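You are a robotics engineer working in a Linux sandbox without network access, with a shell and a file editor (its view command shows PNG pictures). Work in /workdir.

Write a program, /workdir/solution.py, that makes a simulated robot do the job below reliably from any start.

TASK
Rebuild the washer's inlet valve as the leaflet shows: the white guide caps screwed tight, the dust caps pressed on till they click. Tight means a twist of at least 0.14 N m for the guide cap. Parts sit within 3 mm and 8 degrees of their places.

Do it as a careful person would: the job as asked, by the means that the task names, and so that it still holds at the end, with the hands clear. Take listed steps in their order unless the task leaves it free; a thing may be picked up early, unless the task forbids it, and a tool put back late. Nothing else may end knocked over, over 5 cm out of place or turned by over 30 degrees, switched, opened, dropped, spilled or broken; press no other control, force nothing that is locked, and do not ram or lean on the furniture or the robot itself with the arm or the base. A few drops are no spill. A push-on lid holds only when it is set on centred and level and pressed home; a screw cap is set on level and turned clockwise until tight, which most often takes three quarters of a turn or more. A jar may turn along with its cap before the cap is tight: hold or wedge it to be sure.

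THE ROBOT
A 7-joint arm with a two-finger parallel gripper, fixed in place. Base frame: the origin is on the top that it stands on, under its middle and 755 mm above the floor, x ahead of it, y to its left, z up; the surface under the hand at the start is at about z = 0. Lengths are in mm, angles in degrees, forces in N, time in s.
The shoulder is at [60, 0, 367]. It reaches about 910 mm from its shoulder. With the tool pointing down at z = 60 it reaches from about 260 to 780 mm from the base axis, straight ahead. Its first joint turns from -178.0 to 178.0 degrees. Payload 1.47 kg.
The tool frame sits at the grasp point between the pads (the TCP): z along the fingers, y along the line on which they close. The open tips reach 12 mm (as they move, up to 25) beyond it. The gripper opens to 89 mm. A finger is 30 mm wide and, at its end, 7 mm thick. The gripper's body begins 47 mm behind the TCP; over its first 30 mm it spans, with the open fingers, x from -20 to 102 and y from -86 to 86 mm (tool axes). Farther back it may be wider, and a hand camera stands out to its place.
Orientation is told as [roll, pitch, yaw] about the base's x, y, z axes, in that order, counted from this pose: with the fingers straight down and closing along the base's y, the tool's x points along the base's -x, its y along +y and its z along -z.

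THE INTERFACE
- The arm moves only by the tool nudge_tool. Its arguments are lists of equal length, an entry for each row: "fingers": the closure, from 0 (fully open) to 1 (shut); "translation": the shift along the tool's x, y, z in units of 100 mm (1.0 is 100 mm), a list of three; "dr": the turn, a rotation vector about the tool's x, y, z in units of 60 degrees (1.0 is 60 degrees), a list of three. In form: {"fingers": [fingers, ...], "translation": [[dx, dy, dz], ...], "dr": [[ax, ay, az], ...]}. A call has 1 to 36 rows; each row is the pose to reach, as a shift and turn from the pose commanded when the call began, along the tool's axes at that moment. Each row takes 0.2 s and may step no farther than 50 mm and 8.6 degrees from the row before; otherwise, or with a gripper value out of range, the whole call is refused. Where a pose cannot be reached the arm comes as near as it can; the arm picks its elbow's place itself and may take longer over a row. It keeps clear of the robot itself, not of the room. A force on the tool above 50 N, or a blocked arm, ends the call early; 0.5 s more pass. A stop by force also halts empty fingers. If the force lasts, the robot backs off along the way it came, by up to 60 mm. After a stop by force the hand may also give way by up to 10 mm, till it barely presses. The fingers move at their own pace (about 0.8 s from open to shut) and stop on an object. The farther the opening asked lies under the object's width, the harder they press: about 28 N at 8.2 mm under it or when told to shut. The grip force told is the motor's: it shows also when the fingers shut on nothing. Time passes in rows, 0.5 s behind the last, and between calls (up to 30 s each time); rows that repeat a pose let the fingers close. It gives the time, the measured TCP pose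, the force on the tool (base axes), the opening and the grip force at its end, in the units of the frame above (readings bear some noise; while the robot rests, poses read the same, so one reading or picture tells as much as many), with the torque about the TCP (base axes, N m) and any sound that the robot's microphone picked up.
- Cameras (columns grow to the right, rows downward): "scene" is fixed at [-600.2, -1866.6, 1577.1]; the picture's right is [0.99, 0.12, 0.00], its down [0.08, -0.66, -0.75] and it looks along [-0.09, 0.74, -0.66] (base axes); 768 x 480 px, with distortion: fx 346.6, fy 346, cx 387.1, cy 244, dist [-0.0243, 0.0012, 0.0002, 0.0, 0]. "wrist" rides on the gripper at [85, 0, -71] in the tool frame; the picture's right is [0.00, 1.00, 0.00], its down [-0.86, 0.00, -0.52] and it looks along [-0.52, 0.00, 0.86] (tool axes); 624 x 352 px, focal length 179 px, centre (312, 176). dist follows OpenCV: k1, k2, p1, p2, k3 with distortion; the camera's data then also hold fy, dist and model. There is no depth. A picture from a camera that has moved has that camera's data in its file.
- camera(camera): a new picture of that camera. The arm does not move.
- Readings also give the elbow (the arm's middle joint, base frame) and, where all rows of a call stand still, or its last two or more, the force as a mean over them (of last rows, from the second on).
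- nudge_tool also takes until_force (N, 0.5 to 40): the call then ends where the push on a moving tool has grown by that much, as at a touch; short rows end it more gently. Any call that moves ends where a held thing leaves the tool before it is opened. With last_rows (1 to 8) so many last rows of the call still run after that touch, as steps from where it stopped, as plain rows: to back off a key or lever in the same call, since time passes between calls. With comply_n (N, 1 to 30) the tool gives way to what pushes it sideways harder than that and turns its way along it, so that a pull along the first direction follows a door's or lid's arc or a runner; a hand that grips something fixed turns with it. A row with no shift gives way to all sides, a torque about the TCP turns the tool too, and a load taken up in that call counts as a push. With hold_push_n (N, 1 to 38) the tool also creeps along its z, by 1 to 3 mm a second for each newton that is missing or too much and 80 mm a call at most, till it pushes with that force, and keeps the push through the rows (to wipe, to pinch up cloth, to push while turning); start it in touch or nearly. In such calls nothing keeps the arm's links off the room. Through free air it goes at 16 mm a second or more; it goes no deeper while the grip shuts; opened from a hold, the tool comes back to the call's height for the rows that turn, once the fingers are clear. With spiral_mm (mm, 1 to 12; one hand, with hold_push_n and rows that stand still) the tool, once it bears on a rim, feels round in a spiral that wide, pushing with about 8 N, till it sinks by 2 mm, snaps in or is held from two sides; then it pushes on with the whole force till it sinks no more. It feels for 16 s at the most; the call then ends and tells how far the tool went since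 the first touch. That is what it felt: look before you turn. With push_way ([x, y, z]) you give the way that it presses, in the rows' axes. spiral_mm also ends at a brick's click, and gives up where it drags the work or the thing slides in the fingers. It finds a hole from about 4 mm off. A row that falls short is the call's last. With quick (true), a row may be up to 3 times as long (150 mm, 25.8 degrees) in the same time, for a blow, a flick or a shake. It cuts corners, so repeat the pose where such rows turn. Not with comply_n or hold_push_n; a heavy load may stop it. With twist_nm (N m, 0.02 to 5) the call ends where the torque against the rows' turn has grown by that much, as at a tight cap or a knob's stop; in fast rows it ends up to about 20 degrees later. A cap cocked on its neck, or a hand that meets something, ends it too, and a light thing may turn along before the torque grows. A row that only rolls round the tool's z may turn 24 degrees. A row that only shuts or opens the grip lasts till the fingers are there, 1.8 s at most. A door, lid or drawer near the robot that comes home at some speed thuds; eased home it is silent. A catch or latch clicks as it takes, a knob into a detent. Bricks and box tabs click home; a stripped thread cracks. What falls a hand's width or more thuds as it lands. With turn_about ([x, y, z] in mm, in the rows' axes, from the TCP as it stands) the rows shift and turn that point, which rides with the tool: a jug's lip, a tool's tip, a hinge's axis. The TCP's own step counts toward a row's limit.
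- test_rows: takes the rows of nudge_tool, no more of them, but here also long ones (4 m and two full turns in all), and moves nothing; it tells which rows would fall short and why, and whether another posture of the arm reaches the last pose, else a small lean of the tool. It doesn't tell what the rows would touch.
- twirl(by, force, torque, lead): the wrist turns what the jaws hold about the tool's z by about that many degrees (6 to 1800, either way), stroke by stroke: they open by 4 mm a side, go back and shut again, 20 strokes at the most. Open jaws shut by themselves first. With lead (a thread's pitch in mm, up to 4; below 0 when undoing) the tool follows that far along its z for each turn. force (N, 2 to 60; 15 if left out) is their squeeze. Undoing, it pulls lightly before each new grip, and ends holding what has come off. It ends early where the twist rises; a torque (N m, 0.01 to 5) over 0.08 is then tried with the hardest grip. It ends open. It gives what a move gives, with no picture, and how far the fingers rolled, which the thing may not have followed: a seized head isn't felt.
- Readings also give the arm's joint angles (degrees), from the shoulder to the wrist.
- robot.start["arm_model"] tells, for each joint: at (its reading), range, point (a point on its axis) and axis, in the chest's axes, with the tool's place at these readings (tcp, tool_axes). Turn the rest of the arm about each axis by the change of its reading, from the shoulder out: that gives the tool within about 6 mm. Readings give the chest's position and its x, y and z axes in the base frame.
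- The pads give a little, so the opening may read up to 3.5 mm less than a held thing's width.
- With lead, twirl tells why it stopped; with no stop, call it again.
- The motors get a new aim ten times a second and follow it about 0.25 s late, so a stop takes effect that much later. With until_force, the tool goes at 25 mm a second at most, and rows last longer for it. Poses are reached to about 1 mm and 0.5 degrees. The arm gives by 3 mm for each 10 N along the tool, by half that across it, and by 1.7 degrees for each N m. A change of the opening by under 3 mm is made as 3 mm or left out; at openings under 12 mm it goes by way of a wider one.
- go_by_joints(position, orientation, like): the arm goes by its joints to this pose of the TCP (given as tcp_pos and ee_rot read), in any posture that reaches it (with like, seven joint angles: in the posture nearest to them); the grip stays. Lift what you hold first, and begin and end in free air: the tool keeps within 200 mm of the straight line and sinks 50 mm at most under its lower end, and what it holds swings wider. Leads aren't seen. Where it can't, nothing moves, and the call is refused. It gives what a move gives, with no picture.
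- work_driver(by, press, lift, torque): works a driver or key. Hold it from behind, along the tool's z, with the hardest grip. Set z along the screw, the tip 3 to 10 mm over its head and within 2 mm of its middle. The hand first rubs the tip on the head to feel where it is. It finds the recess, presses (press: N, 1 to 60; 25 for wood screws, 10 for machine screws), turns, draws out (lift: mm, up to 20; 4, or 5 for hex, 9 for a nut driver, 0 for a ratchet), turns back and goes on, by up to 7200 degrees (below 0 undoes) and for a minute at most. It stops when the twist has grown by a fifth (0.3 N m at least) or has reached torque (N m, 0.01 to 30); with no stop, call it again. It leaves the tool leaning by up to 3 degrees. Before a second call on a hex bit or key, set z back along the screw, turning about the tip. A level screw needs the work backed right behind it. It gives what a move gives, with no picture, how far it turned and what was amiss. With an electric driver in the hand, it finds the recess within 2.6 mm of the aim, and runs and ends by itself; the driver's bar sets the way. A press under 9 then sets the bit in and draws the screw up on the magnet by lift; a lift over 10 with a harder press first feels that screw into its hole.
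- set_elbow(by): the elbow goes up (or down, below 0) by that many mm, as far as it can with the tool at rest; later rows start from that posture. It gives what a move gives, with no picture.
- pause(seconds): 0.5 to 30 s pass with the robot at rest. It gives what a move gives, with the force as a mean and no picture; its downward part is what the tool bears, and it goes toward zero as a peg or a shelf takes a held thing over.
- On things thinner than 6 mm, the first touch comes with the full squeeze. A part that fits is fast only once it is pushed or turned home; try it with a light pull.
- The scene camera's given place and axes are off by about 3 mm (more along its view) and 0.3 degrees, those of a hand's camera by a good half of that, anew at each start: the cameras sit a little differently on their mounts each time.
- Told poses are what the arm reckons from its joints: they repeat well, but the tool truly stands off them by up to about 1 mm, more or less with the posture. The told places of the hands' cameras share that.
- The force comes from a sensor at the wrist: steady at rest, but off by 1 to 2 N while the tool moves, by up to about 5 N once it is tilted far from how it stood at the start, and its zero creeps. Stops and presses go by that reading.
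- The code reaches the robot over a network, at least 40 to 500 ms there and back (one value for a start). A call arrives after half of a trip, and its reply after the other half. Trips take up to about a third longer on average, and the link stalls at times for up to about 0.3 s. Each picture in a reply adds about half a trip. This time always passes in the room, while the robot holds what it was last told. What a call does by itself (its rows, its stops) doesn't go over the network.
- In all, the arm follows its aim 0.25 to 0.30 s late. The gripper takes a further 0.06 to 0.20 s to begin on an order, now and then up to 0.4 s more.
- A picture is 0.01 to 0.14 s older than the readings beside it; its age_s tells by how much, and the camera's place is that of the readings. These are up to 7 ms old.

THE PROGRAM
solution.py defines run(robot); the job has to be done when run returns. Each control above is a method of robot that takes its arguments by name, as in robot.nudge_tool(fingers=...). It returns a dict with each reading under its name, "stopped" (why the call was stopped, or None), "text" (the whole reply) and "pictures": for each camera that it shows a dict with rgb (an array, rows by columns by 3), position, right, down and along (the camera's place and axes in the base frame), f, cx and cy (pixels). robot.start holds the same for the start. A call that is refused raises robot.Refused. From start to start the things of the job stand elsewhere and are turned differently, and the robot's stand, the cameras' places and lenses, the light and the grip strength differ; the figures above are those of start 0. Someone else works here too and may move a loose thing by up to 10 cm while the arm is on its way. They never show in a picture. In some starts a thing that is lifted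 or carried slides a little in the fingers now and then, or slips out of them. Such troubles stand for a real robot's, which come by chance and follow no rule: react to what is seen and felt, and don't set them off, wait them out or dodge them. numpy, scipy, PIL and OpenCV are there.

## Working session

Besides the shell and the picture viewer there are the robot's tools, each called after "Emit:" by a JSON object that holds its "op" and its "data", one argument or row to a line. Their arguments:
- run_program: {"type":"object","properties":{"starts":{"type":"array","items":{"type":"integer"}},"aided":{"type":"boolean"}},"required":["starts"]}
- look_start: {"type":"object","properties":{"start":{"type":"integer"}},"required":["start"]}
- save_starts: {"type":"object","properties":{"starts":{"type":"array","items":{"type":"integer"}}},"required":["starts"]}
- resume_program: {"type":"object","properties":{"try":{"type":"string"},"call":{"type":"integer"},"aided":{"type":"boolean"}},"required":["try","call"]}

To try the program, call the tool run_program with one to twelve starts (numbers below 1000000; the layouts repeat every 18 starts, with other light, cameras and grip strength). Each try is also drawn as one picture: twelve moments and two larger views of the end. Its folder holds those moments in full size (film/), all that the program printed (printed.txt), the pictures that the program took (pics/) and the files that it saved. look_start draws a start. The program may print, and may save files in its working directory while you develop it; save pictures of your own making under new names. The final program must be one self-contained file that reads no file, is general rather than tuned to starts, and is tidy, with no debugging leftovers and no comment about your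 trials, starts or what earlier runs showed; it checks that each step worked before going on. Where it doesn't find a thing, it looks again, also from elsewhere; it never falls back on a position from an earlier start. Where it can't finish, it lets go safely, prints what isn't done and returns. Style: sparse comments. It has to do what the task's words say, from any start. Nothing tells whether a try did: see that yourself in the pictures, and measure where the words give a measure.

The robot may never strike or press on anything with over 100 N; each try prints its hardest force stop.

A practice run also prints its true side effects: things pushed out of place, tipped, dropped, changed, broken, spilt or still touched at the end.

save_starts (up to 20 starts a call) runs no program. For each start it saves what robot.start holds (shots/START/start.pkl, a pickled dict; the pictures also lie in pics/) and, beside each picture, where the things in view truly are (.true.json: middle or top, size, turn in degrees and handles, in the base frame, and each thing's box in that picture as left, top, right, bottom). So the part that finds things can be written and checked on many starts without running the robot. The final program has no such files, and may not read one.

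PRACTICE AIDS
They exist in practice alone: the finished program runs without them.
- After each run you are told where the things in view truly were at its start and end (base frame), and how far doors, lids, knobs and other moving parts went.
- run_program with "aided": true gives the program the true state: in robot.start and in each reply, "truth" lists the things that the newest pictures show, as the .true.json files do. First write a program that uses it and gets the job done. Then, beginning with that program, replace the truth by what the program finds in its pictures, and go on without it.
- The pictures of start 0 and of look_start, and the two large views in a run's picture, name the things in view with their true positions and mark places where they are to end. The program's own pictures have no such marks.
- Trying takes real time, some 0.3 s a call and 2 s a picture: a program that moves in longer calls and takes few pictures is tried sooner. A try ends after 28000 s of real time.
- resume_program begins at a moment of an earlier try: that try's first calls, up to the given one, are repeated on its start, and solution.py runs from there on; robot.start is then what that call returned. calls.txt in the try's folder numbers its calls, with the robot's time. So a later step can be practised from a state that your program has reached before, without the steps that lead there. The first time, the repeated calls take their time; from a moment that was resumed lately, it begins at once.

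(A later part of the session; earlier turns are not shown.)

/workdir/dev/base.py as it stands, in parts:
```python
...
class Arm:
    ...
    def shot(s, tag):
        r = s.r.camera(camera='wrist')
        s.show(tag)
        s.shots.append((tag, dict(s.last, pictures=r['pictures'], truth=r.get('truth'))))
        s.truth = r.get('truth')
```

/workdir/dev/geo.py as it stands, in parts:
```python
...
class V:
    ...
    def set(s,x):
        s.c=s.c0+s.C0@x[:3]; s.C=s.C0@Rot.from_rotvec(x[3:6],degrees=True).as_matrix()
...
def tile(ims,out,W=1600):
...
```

```bash
cd /workdir; head -135 runs/006_start0/printed.txt | sed 's/ Tz [-0-9.]*//; s/\[.mean force[^]]*\].\]//' | cut -c1-170 | grep -v '^     [0-9]* \[-\?0\.[0-9], -\?0\.[0-9], -\?[01]\.[0-9]\]'
```

```text
J [300.3, -259.8, 249.6] [0.0, -0.1, -179.8] F [0.1, -0.3, 0.2] gap 88.8 0.1 J [-45, -16, -2, 147, -1, 49, -47] 
over [300.3, -259.8, 249.6] [0.0, -0.1, -179.8] F [0.1, -0.3, 0.2] gap 88.8 0.1 J [-45, -16, -2, 147, -1, 49, -47] 
survey [330.2, -519.9, 139.5] [-0.1, -0.1, -179.9] F [-0.1, 0.1, 0.1] gap 50.1 0.1 J [-55, 36, -8, 99, 7, 45, -67] 
survey [280.2, -259.9, 139.4] [0.0, -0.1, -179.9] F [-0.1, 0.0, -0.2] gap 50.1 0.1 J [-42, -1, -8, 156, 0, 26, -49] 
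calib [236.5, -235.8, 110.0] [-0.2, -0.2, 90.0] F [0.0, 0.0, -0.3] gap 50.1 0.0 J [-45, -2, -8, 164, 0, 17, 36] 
calib [237.0, -235.8, 109.5] [0.1, -0.1, 0.0] F [0.0, -0.2, -0.1] gap 50.1 0.0 J [-47, -2, -6, 164, 0, 17, 127] 
calib [237.3, -235.9, 109.9] [0.1, 0.0, 90.1] F [0.0, 0.1, 0.0] gap 50.1 0.1 J [-43, -2, -10, 164, -1, 17, 38] 
calib [237.2, -235.6, 109.5] [0.2, -0.1, 179.9] F [-0.1, -0.1, -0.1] gap 50.1 0.0 J [-39, -2, -14, 165, -2, 17, -51] 
calib [237.4, -235.9, 109.8] [-0.1, 0.0, -100.1] F [0.1, 0.0, -0.1] gap 50.1 0.0 J [-35, -2, -18, 164, -2, 17, -132] 
survey [299.7, 30.1, 110.1] [0.0, -14.9, -180.0] F [0.1, -0.1, -0.7] gap 50.1 0.0 J [-9, -3, 16, 162, 4, 35, 3] 
===== valve diaphragm (-64, -20)
pre [186.5, 109.6, 68.3] [0.2, -16.0, 179.9] F [0.1, -0.1, -0.7] gap 28.0 0.0 J [10, -1, 29, 176, 30, 20, 9] 
   truth [180.0, 110.0, 13.0] -90.0 0
shut [187.0, 110.3, 38.5] [0.3, -16.1, 179.9] F [-1.0, -0.4, 6.0] gap 9.2 12.2 J [11, 12, 25, 174, 26, 9, 11] 
lift [186.6, 110.1, 60.1] [0.3, -16.0, 179.9] F [0.1, -0.3, -0.8] gap 9.2 11.7 J [10, 3, 29, 175, 29, 17, 10] 
hover [230.8, -169.9, 108.2] [-0.2, -16.0, -180.0] F [-0.2, -0.2, -0.5] gap 9.2 11.9 J [-37, -3, -3, 164, -19, 33, -23] 
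   truth [224.0, -170.0, 83.0] -90.0 0 body (array([ 237., -236.]), -96.0)
LOST
lost [300.2, -150.0, 180.4] [0.0, 0.2, -179.9] F [0.1, 0.0, -0.4] gap 9.2 12.1 J [-29, -21, -4, 165, -2, 36, -31] 
{'name': 'valve diaphragm', 'centre': [224.0, -170.0, 83.0], 'size': [20.0, 20.0, 16.0], 'yaw': -90.0, 'tilt': 0, 'foot_top_z': [75.0, 91.0]}
===== valve diaphragm (0, -20)
pre [186.5, 44.6, 67.7] [0.1, -16.0, 179.9] F [-0.4, -0.2, -1.0] gap 28.3 0.0 J [-1, -4, 22, 181, 22, 20, 0] 
   truth [180.0, 45.0, 13.0] -90.0 0
shut [187.0, 44.8, 38.3] [0.1, -16.0, 179.9] F [-0.1, -0.2, -0.6] gap 8.7 13.0 J [0, 10, 16, 178, 13, 7, 4] 
lift [186.5, 45.5, 59.9] [0.1, -16.0, 179.9] F [0.0, -0.4, -0.7] gap 8.7 12.7 J [-3, 0, 23, 180, 20, 16, 0] 
hover [224.3, -233.5, 107.8] [0.1, -16.0, 179.9] F [-0.4, -0.4, -0.7] gap 8.7 12.6 J [-39, 3, -10, 157, -22, 33, -29] 
   truth [217.0, -233.0, 83.0] -90.0 0 body (array([ 237., -236.]), -96.0)
LOST
lost [300.3, -149.8, 180.2] [-0.2, 0.0, 179.9] F [-0.1, -0.3, -0.4] gap 8.7 12.7 J [-28, -21, -4, 165, -2, 36, -30] 
{'name': 'valve diaphragm', 'centre': [217.0, -233.0, 83.0], 'size': [20.0, 20.0, 16.0], 'yaw': -90.0, 'tilt': 0, 'foot_top_z': [75.0, 91.0]}
===== valve diaphragm (64, -20)
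pre [187.0, -19.5, 67.9] [-0.1, -16.0, 180.0] F [0.0, -0.4, -0.8] gap 28.3 0.1 J [60, -36, -97, 176, -73, 46, 39] 
   truth [180.0, -20.0, 13.0] -90.0 0
shut [186.5, -20.2, 37.7] [-0.1, -16.0, 180.0] F [0.2, -0.4, -1.0] gap 9.2 11.2 J [78, -38, -118, 172, -86, 44, 48] 
lift [186.5, -20.2, 59.9] [0.0, -16.0, 180.0] F [0.1, -0.3, -0.9] gap 9.2 10.4 J [66, -33, -103, 175, -75, 42, 41] 
hover [216.9, -297.2, 107.7] [-0.1, -16.0, 180.0] F [-0.2, -0.3, -0.8] gap 9.2 10.9 J [44, -47, -101, 143, -69, 67, -5] 
   truth [211.0, -297.0, 83.0] -90.0 0 body (array([ 237., -236.]), -96.0)
LOST
lost [299.4, -149.8, 179.7] [-0.1, 0.0, -179.9] F [-0.3, -0.2, -0.4] gap 9.2 11.4 J [33, -53, -72, 160, -60, 62, 12] 
{'name': 'valve diaphragm', 'centre': [211.0, -297.0, 83.0], 'size': [20.0, 20.0, 16.0], 'yaw': -90.0, 'tilt': 0, 'foot_top_z': [75.0, 91.0]}
===== steel plunger (-64, -20)
pre [243.3, 110.3, 78.5] [0.1, -8.2, 179.9] F [-0.2, -0.1, -0.6] gap 22.7 0.1 J [108, -10, -92, 172, -28, 17, 45] 
   truth [240.0, 110.0, 20.0] -90.0 0
shut [243.1, 109.8, 48.4] [0.0, -7.9, 179.9] F [-0.2, -0.3, -0.5] gap 9.2 27.2 J [163, -14, -149, 170, -40, 8, 54] 
lift [243.4, 109.7, 70.4] [0.0, -7.9, 179.9] F [-0.2, -0.2, -0.7] gap 8.7 28.0 J [129, -7, -109, 173, -17, 13, 38] 
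hover [227.2, -170.4, 129.4] [-0.1, -8.1, -180.0] F [-0.1, -0.2, -0.8] gap 8.7 28.1 J [25, -47, -80, 165, -66, 60, 5] 
   truth [224.0, -170.0, 101.0] -90.0 1 body (array([ 237., -236.]), -96.0)
near [227.2, -170.4, 103.2] [-0.1, -8.1, 180.0] F [-0.1, -0.3, -0.7] gap 8.7 27.7 J [32, -43, -89, 164, -71, 54, 8] 
     38 [-2.0, 0.6, 7.2] [ 0.3 -0.   2.1] 
down [227.5, -170.3, 83.6] [-0.1, -8.2, -180.0] F [-2.0, 0.6, 7.2] gap 8.7 28.2 J [38, -43, -98, 163, -77, 52, 12] 
open [227.5, -170.4, 83.5] [-0.1, -8.1, -180.0] F [-0.1, -0.3, -0.9] gap 18.8 0.0 J [38, -43, -98, 163, -77, 51, 11] 
after [227.3, -170.1, 134.8] [-0.1, -8.1, -180.0] F [0.0, -0.3, -0.5] gap 18.8 0.1 J [24, -47, -78, 165, -64, 60, 4] 
   truth [224.0, -170.0, 55.0] -90.0 0 [40.0, 70.0] aim [ 223.8 -170.3] body (array([ 237., -236.]), -96.0)
===== steel plunger (0, -20)
pre [243.4, 44.6, 77.8] [-0.1, -8.1, -180.0] F [-0.2, 0.0, -0.8] gap 22.7 0.0 J [81, -16, -88, 174, -50, 22, 44] 
   truth [240.0, 45.0, 20.0] -90.0 0
shut [243.9, 44.6, 48.3] [-0.1, -8.1, 180.0] F [-0.1, -0.5, -0.5] gap 9.2 27.9 J [129, -16, -138, 170, -64, 13, 55] 
lift [243.7, 44.8, 70.2] [-0.1, -8.1, 180.0] F [-0.2, -0.3, -0.9] gap 8.7 27.5 J [93, -8, -94, 176, -35, 15, 34] 
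hover [220.3, -233.9, 129.2] [-0.1, -8.1, 180.0] F [-0.1, -0.3, -1.0] gap 8.7 27.5 J [27, -45, -87, 157, -66, 59, -4] 
   truth [217.0, -234.0, 101.0] -111.0 1 body (array([ 237., -236.]), -96.0)
near [220.6, -233.9, 103.0] [-0.1, -8.1, 180.0] F [-0.1, -0.3, -0.7] gap 8.7 28.2 J [33, -44, -95, 156, -71, 55, -1] 
     38 [-1.8, 0.5, 6.7] [0.4 0.1 1.4] 
down [221.0, -233.8, 82.9] [-0.1, -8.2, -180.0] F [-1.8, 0.5, 6.7] gap 8.7 27.6 J [38, -45, -102, 155, -76, 53, 2] 
open [221.1, -233.9, 82.8] [-0.1, -8.1, 180.0] F [-0.1, -0.4, -0.5] gap 18.8 0.1 J [38, -45, -102, 155, -76, 53, 2] 
after [221.0, -233.6, 134.2] [-0.1, -8.1, -180.0] F [0.0, -0.2, -0.5] gap 18.8 0.1 J [26, -45, -85, 157, -65, 59, -4] 
   truth [217.0, -234.0, 55.0] -109.0 0 [40.0, 70.0] aim [ 217.1 -233.9] body (array([ 237., -236.]), -96.0)
===== steel plunger (64, -20)
pre [243.8, -20.7, 77.8] [-0.1, -8.1, 180.0] F [0.0, -0.3, -0.7] gap 22.7 0.1 J [64, -25, -92, 173, -65, 32, 37] 
   truth [240.0, -19.0, 20.0] -90.0 0
shut [243.4, -18.8, 48.2] [-0.1, -8.1, 180.0] F [-0.2, 0.0, -0.6] gap 9.2 27.9 J [90, -25, -120, 169, -79, 26, 48] 
lift [243.9, -18.8, 70.1] [-0.1, -8.1, -180.0] F [0.0, -0.4, -0.9] gap 9.2 27.5 J [73, -18, -99, 173, -62, 24, 35] 
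hover [213.9, -297.9, 129.1] [-0.1, -8.1, -180.0] F [-0.2, -0.5, -0.6] gap 8.7 28.4 J [31, -44, -94, 147, -66, 59, -11] 
   truth [211.0, -298.0, 101.0] -90.0 1 body (array([ 237., -236.]), -96.0)
near [213.6, -297.4, 103.0] [-0.1, -8.1, 180.0] F [-0.2, -0.4, -0.6] gap 8.7 27.5 J [36, -45, -102, 147, -71, 56, -9] 
     38 [-1.4, 0.7, 5.6] [ 1.  -0.   1.6] 
down [214.9, -297.6, 83.1] [-0.1, -8.2, -180.0] F [-1.4, 0.7, 5.6] gap 8.7 27.9 J [40, -47, -107, 146, -75, 55, -6] 
open [214.9, -297.7, 83.1] [-0.1, -8.1, 180.0] F [-0.1, -0.5, -0.3] gap 18.8 0.0 J [40, -47, -107, 146, -75, 55, -6] 
after [213.9, -297.5, 134.2] [0.0, -8.1, 180.0] F [0.0, -0.3, -0.7] gap 18.8 0.1 J [30, -44, -93, 148, -65, 59, -12] 
   truth [212.0, -298.0, 55.0] -90.0 0 [40.0, 70.0] aim [ 210.4 -297.6] body (array([ 237., -236.]), -96.0)
===== guide cap (-64, -20)
pre [300.4, 114.8, 97.9] [-0.1, -0.2, -179.9] F [-0.1, -0.4, -0.2] gap 51.5 0.1 J [97, -8, -80, 168, -31, 15, 46] 
   truth [301.0, 116.0, 35.0] -90.0 0
shut [301.5, 115.7, 43.5] [-0.1, -0.1, -179.8] F [0.0, -0.5, -0.3] gap 38.1 23.7 J [155, -22, -147, 159, -78, 12, 83] 
lift [301.7, 115.8, 65.4] [-0.1, -0.1, -179.8] F [0.2, -0.2, -0.4] gap 38.1 24.0 J [144, -16, -134, 163, -63, 13, 70] 
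hover [223.8, -170.3, 143.3] [0.0, -0.1, -179.8] F [0.3, -0.1, -0.3] gap 38.1 24.0 J [12, -58, -76, 169, -70, 61, 0] 
   truth [223.0, -170.0, 135.0] -90.0 0 body (array([ 237., -236.]), -96.0)
near [224.1, -170.2, 117.6] [0.0, -0.1, -179.8] F [0.0, -0.5, -0.6] gap 38.1 23.1 J [17, -53, -85, 169, -77, 55, 4] 
     45 [0.7, -1.0, -0.5] [ 0.7  0.1 -0.6] 
```

View /workdir/runs/006_start0/film.png

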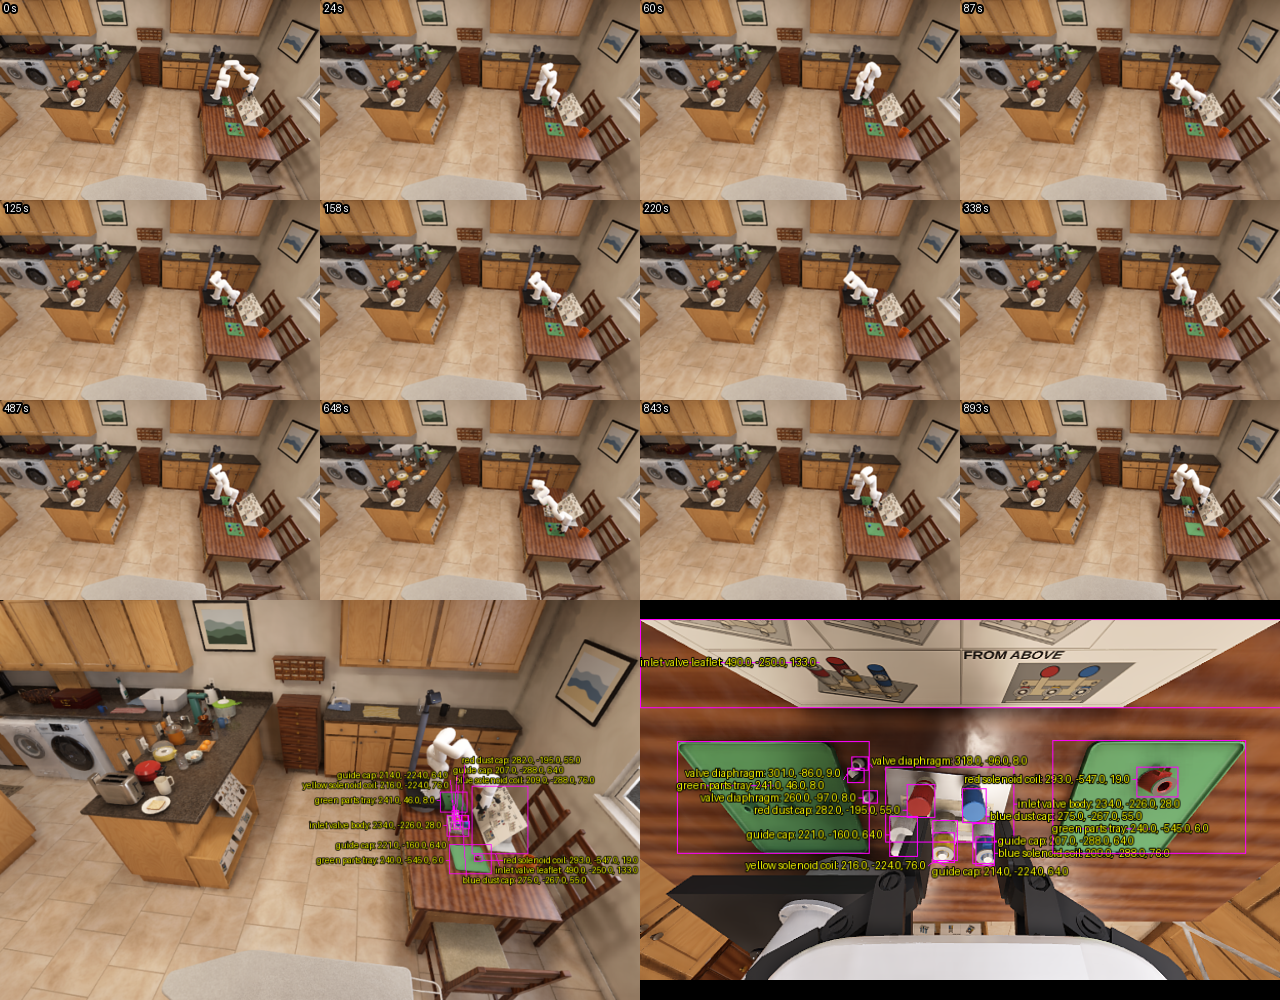

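```bash
cd /workdir; tail -n +136 runs/006_start0/printed.txt | sed 's/\[.mean force[^]]*\].\]//; s/\] \[[^]]*\] F/] F/; s/body (array.*//' | cut -c1-330 | grep -v '^     [0-9]* \[-\?0\.[0-9], -\?[01]\.[0-9], -\?[01]\.[0-9]\]' | grep -v '^lift\|^near\|^open\|^after\|^hover'| head -130
```

```text
     39 [-2.5, 0.5, 7.3] [0.3 0.1 1. ] 
down [224.1, -170.2, 79.0] F [-2.5, 0.5, 7.3] Tz -0.03 gap 38.1 24.0 J [27, -51, -100, 167, -88, 50, 10] 
twirl [222.9, -170.0, 77.9] F [0.2, -0.3, -0.2] Tz -0.01 gap 57.1 0.2 J [32, -34, -102, 167, -82, 33, 9] ['mean force: [0.42, -0.25, -1.04]', 'fingers rolled: 360.0', 'strokes: 4']
twirl [223.1, -166.9, 74.5] F [0.3, -0.2, -0.2] Tz -0.02 gap 57.1 0.0 J [40, -22, -107, 168, -78, 21, 7] ['mean force: [0.04, -0.14, -1.69]', 'fingers rolled: 360.0', 'strokes: 4']
twirl [219.8, -164.5, 78.4] F [0.2, -0.1, 0.1] Tz -0.01 gap 56.8 0.1 J [31, -29, -101, 169, -82, 29, -59] ['mean force: [0.06, -0.15, 0.0]', 'fingers rolled: 310.0', 'strokes: 5', 'stopped: the twist at the wrist rose to the torque asked for']
   truth [221.0, -161.0, 64.0] -85.0 0 [34.0, 94.0] aim [ 223.8 -170.3] 
===== guide cap (0, -20)
pre [299.6, 45.2, 98.6] F [0.1, -0.2, -0.2] Tz -0.01 gap 52.1 0.1 J [44, -7, -40, 174, -20, 13, 24] 
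   truth [301.0, 46.0, 35.0] -90.0 0
shut [300.6, 46.1, 43.9] F [-0.3, -0.3, 0.2] Tz -0.02 gap 38.1 22.9 J [23, 16, 5, 164, 69, -2, -42] 
   truth [215.0, -225.0, 135.0] -90.0 0 
     41 [-0.7, -0.4, -4.5] [-0.2  0.6 -0.7] 
     39 [-2.5, 3.0, 10.9] [0.1 0.3 1.1] 
down [215.2, -225.0, 79.1] F [-2.5, 3.0, 10.9] Tz -0.01 gap 38.1 23.5 J [60, -10, -127, 165, -43, 12, -26] 
twirl [215.1, -224.3, 67.7] F [0.0, -0.5, -0.2] Tz -0.02 gap 57.1 0.0 J [83, -11, -150, 165, -43, 8, 155] ['mean force: [0.16, -0.26, -1.33]', 'fingers rolled: 360.0', 'strokes: 3']
twirl [215.0, -224.5, 65.7] F [-0.2, -0.3, -0.3] Tz -0.01 gap 55.2 0.0 J [74, -14, -143, 163, -55, 10, 164] ['mean force: [-0.02, -0.14, -0.13]', 'fingers rolled: 360.0', 'strokes: 3']
twirl [213.9, -224.5, 63.9] F [0.0, -0.3, -0.4] Tz -0.01 gap 55.2 0.1 J [74, -14, -144, 163, -58, 10, 167] ['mean force: [0.1, -0.15, -0.36]', 'fingers rolled: 360.0', 'strokes: 3']
twirl [214.1, -224.4, 63.8] F [0.2, -0.2, -0.2] Tz -0.02 gap 54.9 0.0 J [53, -22, -125, 160, -72, 19, 18] ['mean force: [0.15, -0.14, -0.18]', 'fingers rolled: 11.0', 'strokes: 2', 'stopped: the twist at the wrist rose to the torque asked for']
   truth [215.0, -224.0, 64.0] -99.0 0 [34.0, 94.0] aim [ 215.1 -225.3] 
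===== guide cap (64, -20)
pre [299.3, -25.5, 99.5] F [0.2, 0.0, -0.4] Tz -0.01 gap 52.1 0.1 J [40, -10, -57, 173, -34, 15, 16] 
   truth [301.0, -24.0, 35.0] -90.0 0
shut [300.7, -24.1, 44.0] F [-0.5, -0.1, 0.2] Tz -0.02 gap 38.1 23.2 J [94, -32, -124, 162, -92, 26, 58] 
   truth [207.0, -287.0, 135.0] -90.0 0 
     43 [2.4, -1.3, 0.3] [ 0.5 -0.1  0.5] 
     41 [-0.5, -0.6, -2.0] [-0.  -0.  -0.6] 
     39 [-1.5, 0.4, 2.6] [-0.  -0.   1.4] 
   !! short
     37 [-3.2, 1.4, 8.7] [0. 0. 0.] 
down [207.4, -287.6, 79.4] F [-3.2, 1.4, 8.7] Tz -0.03 gap 38.1 22.8 J [30, -51, -106, 151, -80, 50, -9] 
twirl [206.7, -287.6, 76.9] F [0.1, -0.7, 0.0] Tz -0.02 gap 57.1 0.0 J [60, -18, -133, 155, -48, 18, 152] ['mean force: [0.04, -0.57, -0.91]', 'fingers rolled: 360.0', 'strokes: 3']
twirl [206.5, -287.9, 74.9] F [0.0, -0.3, -0.3] Tz -0.03 gap 57.1 0.0 J [61, -19, -135, 155, -49, 17, 152] ['mean force: [-0.17, -0.23, -0.4]', 'fingers rolled: 360.0', 'strokes: 3']
twirl [206.7, -287.9, 72.9] F [-0.2, -0.5, -0.3] Tz -0.02 gap 57.1 0.1 J [50, -25, -126, 153, -61, 22, 99] ['mean force: [-0.09, -0.3, -0.33]', 'fingers rolled: 311.0', 'strokes: 4', 'stopped: the twist at the wrist rose to the torque asked for']
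   truth [207.0, -288.0, 64.0] -88.0 0 [34.0, 94.0] aim [ 207.4 -287.6] 
===== red solenoid coil (-64, -20)
pre [296.2, -545.1, 73.6] F [0.0, -0.2, -0.3] Tz -0.03 gap 45.1 0.1 J [69, -67, -121, 92, -64, 61, -32] 
   truth [297.0, -545.0, 19.0] -90.0 0
shut [295.8, -545.0, 43.8] F [0.0, -0.5, -0.3] Tz -0.02 gap 30.8 22.5 J [70, -70, -123, 91, -66, 59, -32] 
   !! stopped in row 4: the held thing left the tool; the commanded pose is 
   truth [293.0, -547.0, 19.0] -92.0 0 
LOST
lost [300.4, -149.8, 179.9] F [-0.2, -0.6, -0.4] Tz -0.02 gap 22.1 0.2 J [27, -42, -65, 161, -50, 52, 5] 
{'name': 'red solenoid coil', 'centre': [293.0, -547.0, 19.0], 'size': [31.0, 34.0, 28.0], 'yaw': -92.0, 'tilt': 0, 'foot_top_z': [5.0, 33.0]}
===== yellow solenoid coil (0, -20)
pre [295.1, -610.0, 73.5] F [-0.1, -0.5, -0.2] Tz -0.02 gap 45.1 0.0 J [78, -71, -126, 73, -59, 64, -42] 
   truth [297.0, -610.0, 19.0] -90.0 0
shut [295.7, -609.9, 43.9] F [-0.7, -0.6, -0.2] Tz -0.03 gap 30.8 22.4 J [79, -74, -127, 72, -60, 62, -42] 
   truth [215.0, -224.0, 137.0] -96.0 0 
     61 [-1.4, 0.7, 5.1] [0.1 0.2 1.5] 
down [214.2, -223.7, 101.1] F [-1.4, 0.7, 5.1] Tz -0.02 gap 30.8 22.3 J [23, -27, -94, 164, -64, 30, -5] 
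   truth [216.0, -224.0, 76.0] -96.0 0 [62.0, 90.0] aim [ 214.1 -223.9] 
===== blue solenoid coil (64, -20)
pre [295.5, -480.1, 73.8] F [-0.1, -0.5, -0.1] Tz -0.02 gap 45.1 0.0 J [67, -56, -126, 108, -60, 51, -27] 
   truth [297.0, -480.0, 19.0] -90.0 0
shut [295.2, -480.4, 43.6] F [-0.2, 0.0, -0.2] Tz -0.02 gap 30.8 22.5 J [69, -59, -129, 107, -63, 49, -26] 
   truth [209.0, -288.0, 137.0] -96.0 0 
     61 [-1.2, 0.5, 3.8] [ 0.2 -0.1  1.3] 
   !! short
     59 [-3.6, 3.1, 12.4] [0. 0. 0.] 
down [207.6, -287.7, 100.8] F [-3.6, 3.1, 12.4] Tz -0.03 gap 30.8 22.5 J [33, -28, -107, 154, -59, 31, -15] 
   !! short
   truth [209.0, -288.0, 76.0] -96.0 0 [62.0, 90.0] aim [ 207.4 -287.6] 
===== inlet screen (-36, 45)
pre [234.4, -510.5, 75.4] F [-0.2, -0.3, -0.1] Tz -0.03 gap 17.1 0.0 J [72, -46, -140, 109, -44, 42, 47] 
   truth [235.0, -510.0, 16.0] -90.0 0
shut [233.8, -510.0, 45.1] F [-0.2, -0.4, -0.1] Tz -0.02 gap 3.1 24.8 J [73, -50, -143, 108, -47, 39, 49] 
   truth [283.0, -196.0, 97.0] -96.0 0 
   !! short
     44 [-4.5, 3.8, 16.7] [0. 0. 0.] 
down [283.2, -195.9, 87.3] F [-4.5, 3.8, 16.7] Tz -0.02 gap 2.8 24.9 J [19, 10, -52, 162, 32, 15, 32] 
   truth [283.0, -195.0, 57.0] -96.0 0 [46.0, 68.0] aim [ 282.5 -194.9] 
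===== inlet screen (36, 45)
pre [236.1, -580.2, 74.3] F [0.2, -0.2, 0.0] Tz -0.03 gap 16.8 0.0 J [76, -55, -141, 91, -42, 49, 41] 
   truth [235.0, -580.0, 16.0] -90.0 0
shut [236.2, -580.5, 44.0] F [0.0, -0.3, -0.3] Tz -0.04 gap 2.8 25.3 J [78, -58, -144, 90, -43, 46, 41] 
   truth [275.0, -266.0, 97.0] -96.0 1 
     52 [-2.0, -1.2, -0.1] [ 0.1 -0.5 -1.9] 
     44 [-1.3, 1.2, 7.6] [-0.2 -0.5  0.2] 
down [274.8, -267.0, 84.7] F [-1.3, 1.2, 7.6] Tz -0.03 gap 2.8 25.1 J [75, -18, -134, 152, -42, 19, 75] 
   truth [275.0, -266.0, 57.0] -96.0 0 [46.0, 68.0] aim [ 275.  -266.5] 
===== red dust cap (-36, 45)
pre [179.4, -579.8, 81.1] F [0.0, -0.4, -0.2] Tz -0.02 gap 45.9 0.1 J [61, -59, -129, 94, -55, 55, -48] 
   truth [178.0, -580.0, 25.0] -90.0 0
shut [179.9, -580.7, 51.6] F [0.0, -0.3, -0.3] Tz -0.02 gap 31.6 26.9 J [63, -62, -132, 93, -56, 52, -47] 
   truth [281.0, -194.0, 112.0] -90.0 0 
     54 [3.0, 0.1, 0.3] [ 0.5  0.1 -2.3] 
     52 [2.8, -0.1, 0.5] [ 0.4  0.1 -1.7] 
     50 [2.9, 0.0, 0.4] [ 0.5 -0.2 -2.1] 
     48 [3.2, 0.2, 0.4] [ 0.4  0.  -1.8] 
     46 [3.6, 0.1, 0.4] [ 0.4  0.  -1.9] 
     44 [3.7, -0.3, 0.7] [ 0.6  0.  -1.9] 
     42 [3.7, 0.2, 1.0] [ 0.4  0.1 -1.9] 
     40 [3.8, 0.3, 0.5] [ 0.6 -0.1 -1.7] 
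     38 [3.3, 0.1, 0.3] [ 0.7 -0.1 -1.4] 
     36 [2.6, 0.4, 3.7] [ 0.4 -0.1 -1.7] 
     34 [1.2, 1.2, 11.1] [ 0.6 -0.4  0.2] 
     32 [-0.2, 0.9, 18.1] [ 1.2 -0.5  1.7] 
     30 [-0.4, 1.0, 18.7] [ 1.6 -0.4  1.6] 
down [284.1, -195.3, 79.1] F [-0.4, 1.0, 18.7] Tz -0.03 gap 31.6 28.0 J [72, -16, -126, 160, -53, 17, -3] 
   truth [282.0, -195.0, 55.0] -90.0 0 [35.0, 74.0] aim [ 282.5 -194.9] 
===== blue dust cap (36, 45)
pre [179.6, -509.9, 80.7] F [-0.2, -0.5, -0.3] Tz -0.02 gap 45.6 0.1 J [59, -47, -133, 112, -51, 44, -44] 
   truth [178.0, -510.0, 25.0] -90.0 0
shut [179.3, -510.5, 51.1] F [0.2, -0.5, -0.1] Tz -0.02 gap 31.6 22.7 J [61, -51, -136, 111, -54, 41, -42] 
   truth [274.0, -266.0, 113.0] -90.0 0 
     34 [-0.8, 0.7, 7.6] [ 0.8 -0.5 -0.4] 
     32 [-0.1, 0.8, 9.8] [ 0.9 -0.5  1.6] 
   !! short
     30 [-1.3, 2.1, 15.8] [0. 0. 0.] 
down [276.1, -266.9, 80.5] F [-1.3, 2.1, 15.8] Tz -0.03 gap 31.6 22.6 J [70, -22, -131, 151, -50, 21, -15] 
   !! short
   truth [275.0, -267.0, 55.0] -90.0 0 [35.0, 74.0] aim [ 275.  -266.5] 
end [330.4, -250.8, 200.3] F [0.3, -0.4, -0.3] Tz -0.02 gap 41.7 0.1 J [25, -18, -69, 147, -25, 43, -24] 
```

```bash
cd /workdir; grep -A7 "red solenoid coil (" runs/006_start0/printed.txt | cut -c1-200; grep -n -i "sound\|click\|thud" runs/006_start0/printed.txt runs/006_start0/calls.txt | head; cat > dev/t5.py <<'EOF'
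from geo import *
S=pickle.load(open('runs/006_start0/shots.pkl','rb'))
print(' '.join('%d:%s'%(i,t) for i,(t,r) in enumerate(S)))
ks=set()
for t,r in S: ks|=set(r.keys())
print(ks)
for t,r in S:
    if 'left the tool' in r['text']: print(r['text'])
print([t for t in S[-1][1]['truth'] if 'diaph' in t['name']])
def crop(i,box=(232,140,392,300),s=2):
    im=S[i][1]['pictures']['wrist']['rgb'][box[1]:box[3],box[0]:box[2]]
    im=cv2.resize(im,None,fx=s,fy=s,interpolation=cv2.INTER_CUBIC)[::-1,::-1].copy()
    cv2.putText(im,'%d %s'%(i,S[i][0]),(3,14),0,.5,(255,255,0),1); return im
tile([crop(i,(252,130,372,280),2.5) for i in (9,10,11,12,24,25,26,27,28)]+[crop(i,(252,130,372,280),2.5) for i in (49,51,52,53,54,55)],'v/a.png',1530)
EOF
cd dev; python3 t5.py
```

```text
===== red solenoid coil (-64, -20)
pre [296.2, -545.1, 73.6] [0.0, 0.0, 180.0] F [0.0, -0.2, -0.3] Tz -0.03 gap 45.1 0.1 J [69, -67, -121, 92, -64, 61, -32] 
   truth [297.0, -545.0, 19.0] -90.0 0
shut [295.8, -545.0, 43.8] [0.0, 0.0, 180.0] F [0.0, -0.5, -0.3] Tz -0.02 gap 30.8 22.5 J [70, -70, -123, 91, -66, 59, -32] ['mean force: [-0.12, -0.54, -0.28]']
lift [295.6, -544.9, 65.4] [0.0, 0.0, 180.0] F [-0.3, -0.3, -0.9] Tz -0.03 gap 30.8 22.5 J [69, -67, -122, 92, -65, 60, -32] 
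   !! stopped in row 4: the held thing left the tool; the commanded pose is 
hover [220.2, -160.6, 161.4] [-0.1, 0.1, 173.9] F [0.1, -0.3, -0.2] Tz -0.02 gap 22.1 0.1 J [3, -53, -64, 172, -59, 57, 1] ['mean force: [-0.08, -0.51, -0.15]']
   truth [293.0, -547.0, 19.0] -92.0 0 body (array([ 234., -226.]), -96.0)
0:over 1:survey 2:survey 3:calib 4:calib 5:calib 6:calib 7:calib 8:survey 9:pre 10:shut 11:lift 12:hover 13:lost 14:pre 15:shut 16:lift 17:hover 18:lost 19:pre 20:shut 21:lift 22:hover 23:lost 24:pre 25:shut 26:lift 27:hover 28:near 29:down 30:open 31:after 32:pre 33:shut 34:lift 35:hover 36:near 37:down 38:open 39:after 40:pre 41:shut 42:lift 43:hover 44:near 45:down 46:open 47:after 48:pre 49:shut 50:lift 51:hover 52:near 53:down 54:open 55:after 56:pre 57:shut 58:lift 59:hover 60:near 61:down 62:open 63:after 64:pre 65:shut 66:lift 67:hover 68:near 69:down 70:open 71:after 72:pre 73:shut 74:lift 75:hover 76:lost 77:pre 78:shut 79:lift 80:hover 81:near 82:down 83:open 84:after 85:pre 86:shut 87:lift 88:hover 89:near 90:down 91:open 92:after 93:pre 94:shut 95:lift 96:hover 97:near 98:down 99:open 100:after 101:pre 102:shut 103:lift 104:hover 105:near 106:down 107:open 108:after 109:pre 110:shut 111:lift 112:hover 113:near 114:down 115:open 116:after 117:pre 118:shut 119:lift 120:hover 121:near 122:down 123:open 124:after 125:end
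{'finger_gap', 'pictures', 'elbow', 'mean force', 'tcp_pos', 'truth', 'finger_force', 'stopped', 'chest position', "joints allow a turn about the tool's z of", 'chest axes', 'force', 'joint angles', 'clock', 'text', 'wrist_torque', 'ee_rot'}
[{'name': 'valve diaphragm', 'centre': [318.0, -96.0, 8.0], 'size': [20.0, 20.0, 16.0], 'yaw': -38.0, 'tilt': 0, 'foot_top_z': [0.0, 16.0]}, {'name': 'valve diaphragm', 'centre': [260.0, -97.0, 8.0], 'size': [20.0, 20.0, 16.0], 'yaw': -108.0, 'tilt': 0, 'foot_top_z': [0.0, 16.0]}, {'name': 'valve diaphragm', 'centre': [301.0, -86.0, 9.0], 'size': [20.0, 20.0, 16.0], 'yaw': -65.0, 'tilt': 104, 'foot_top_z': [-7.0, 24.0]}]
```

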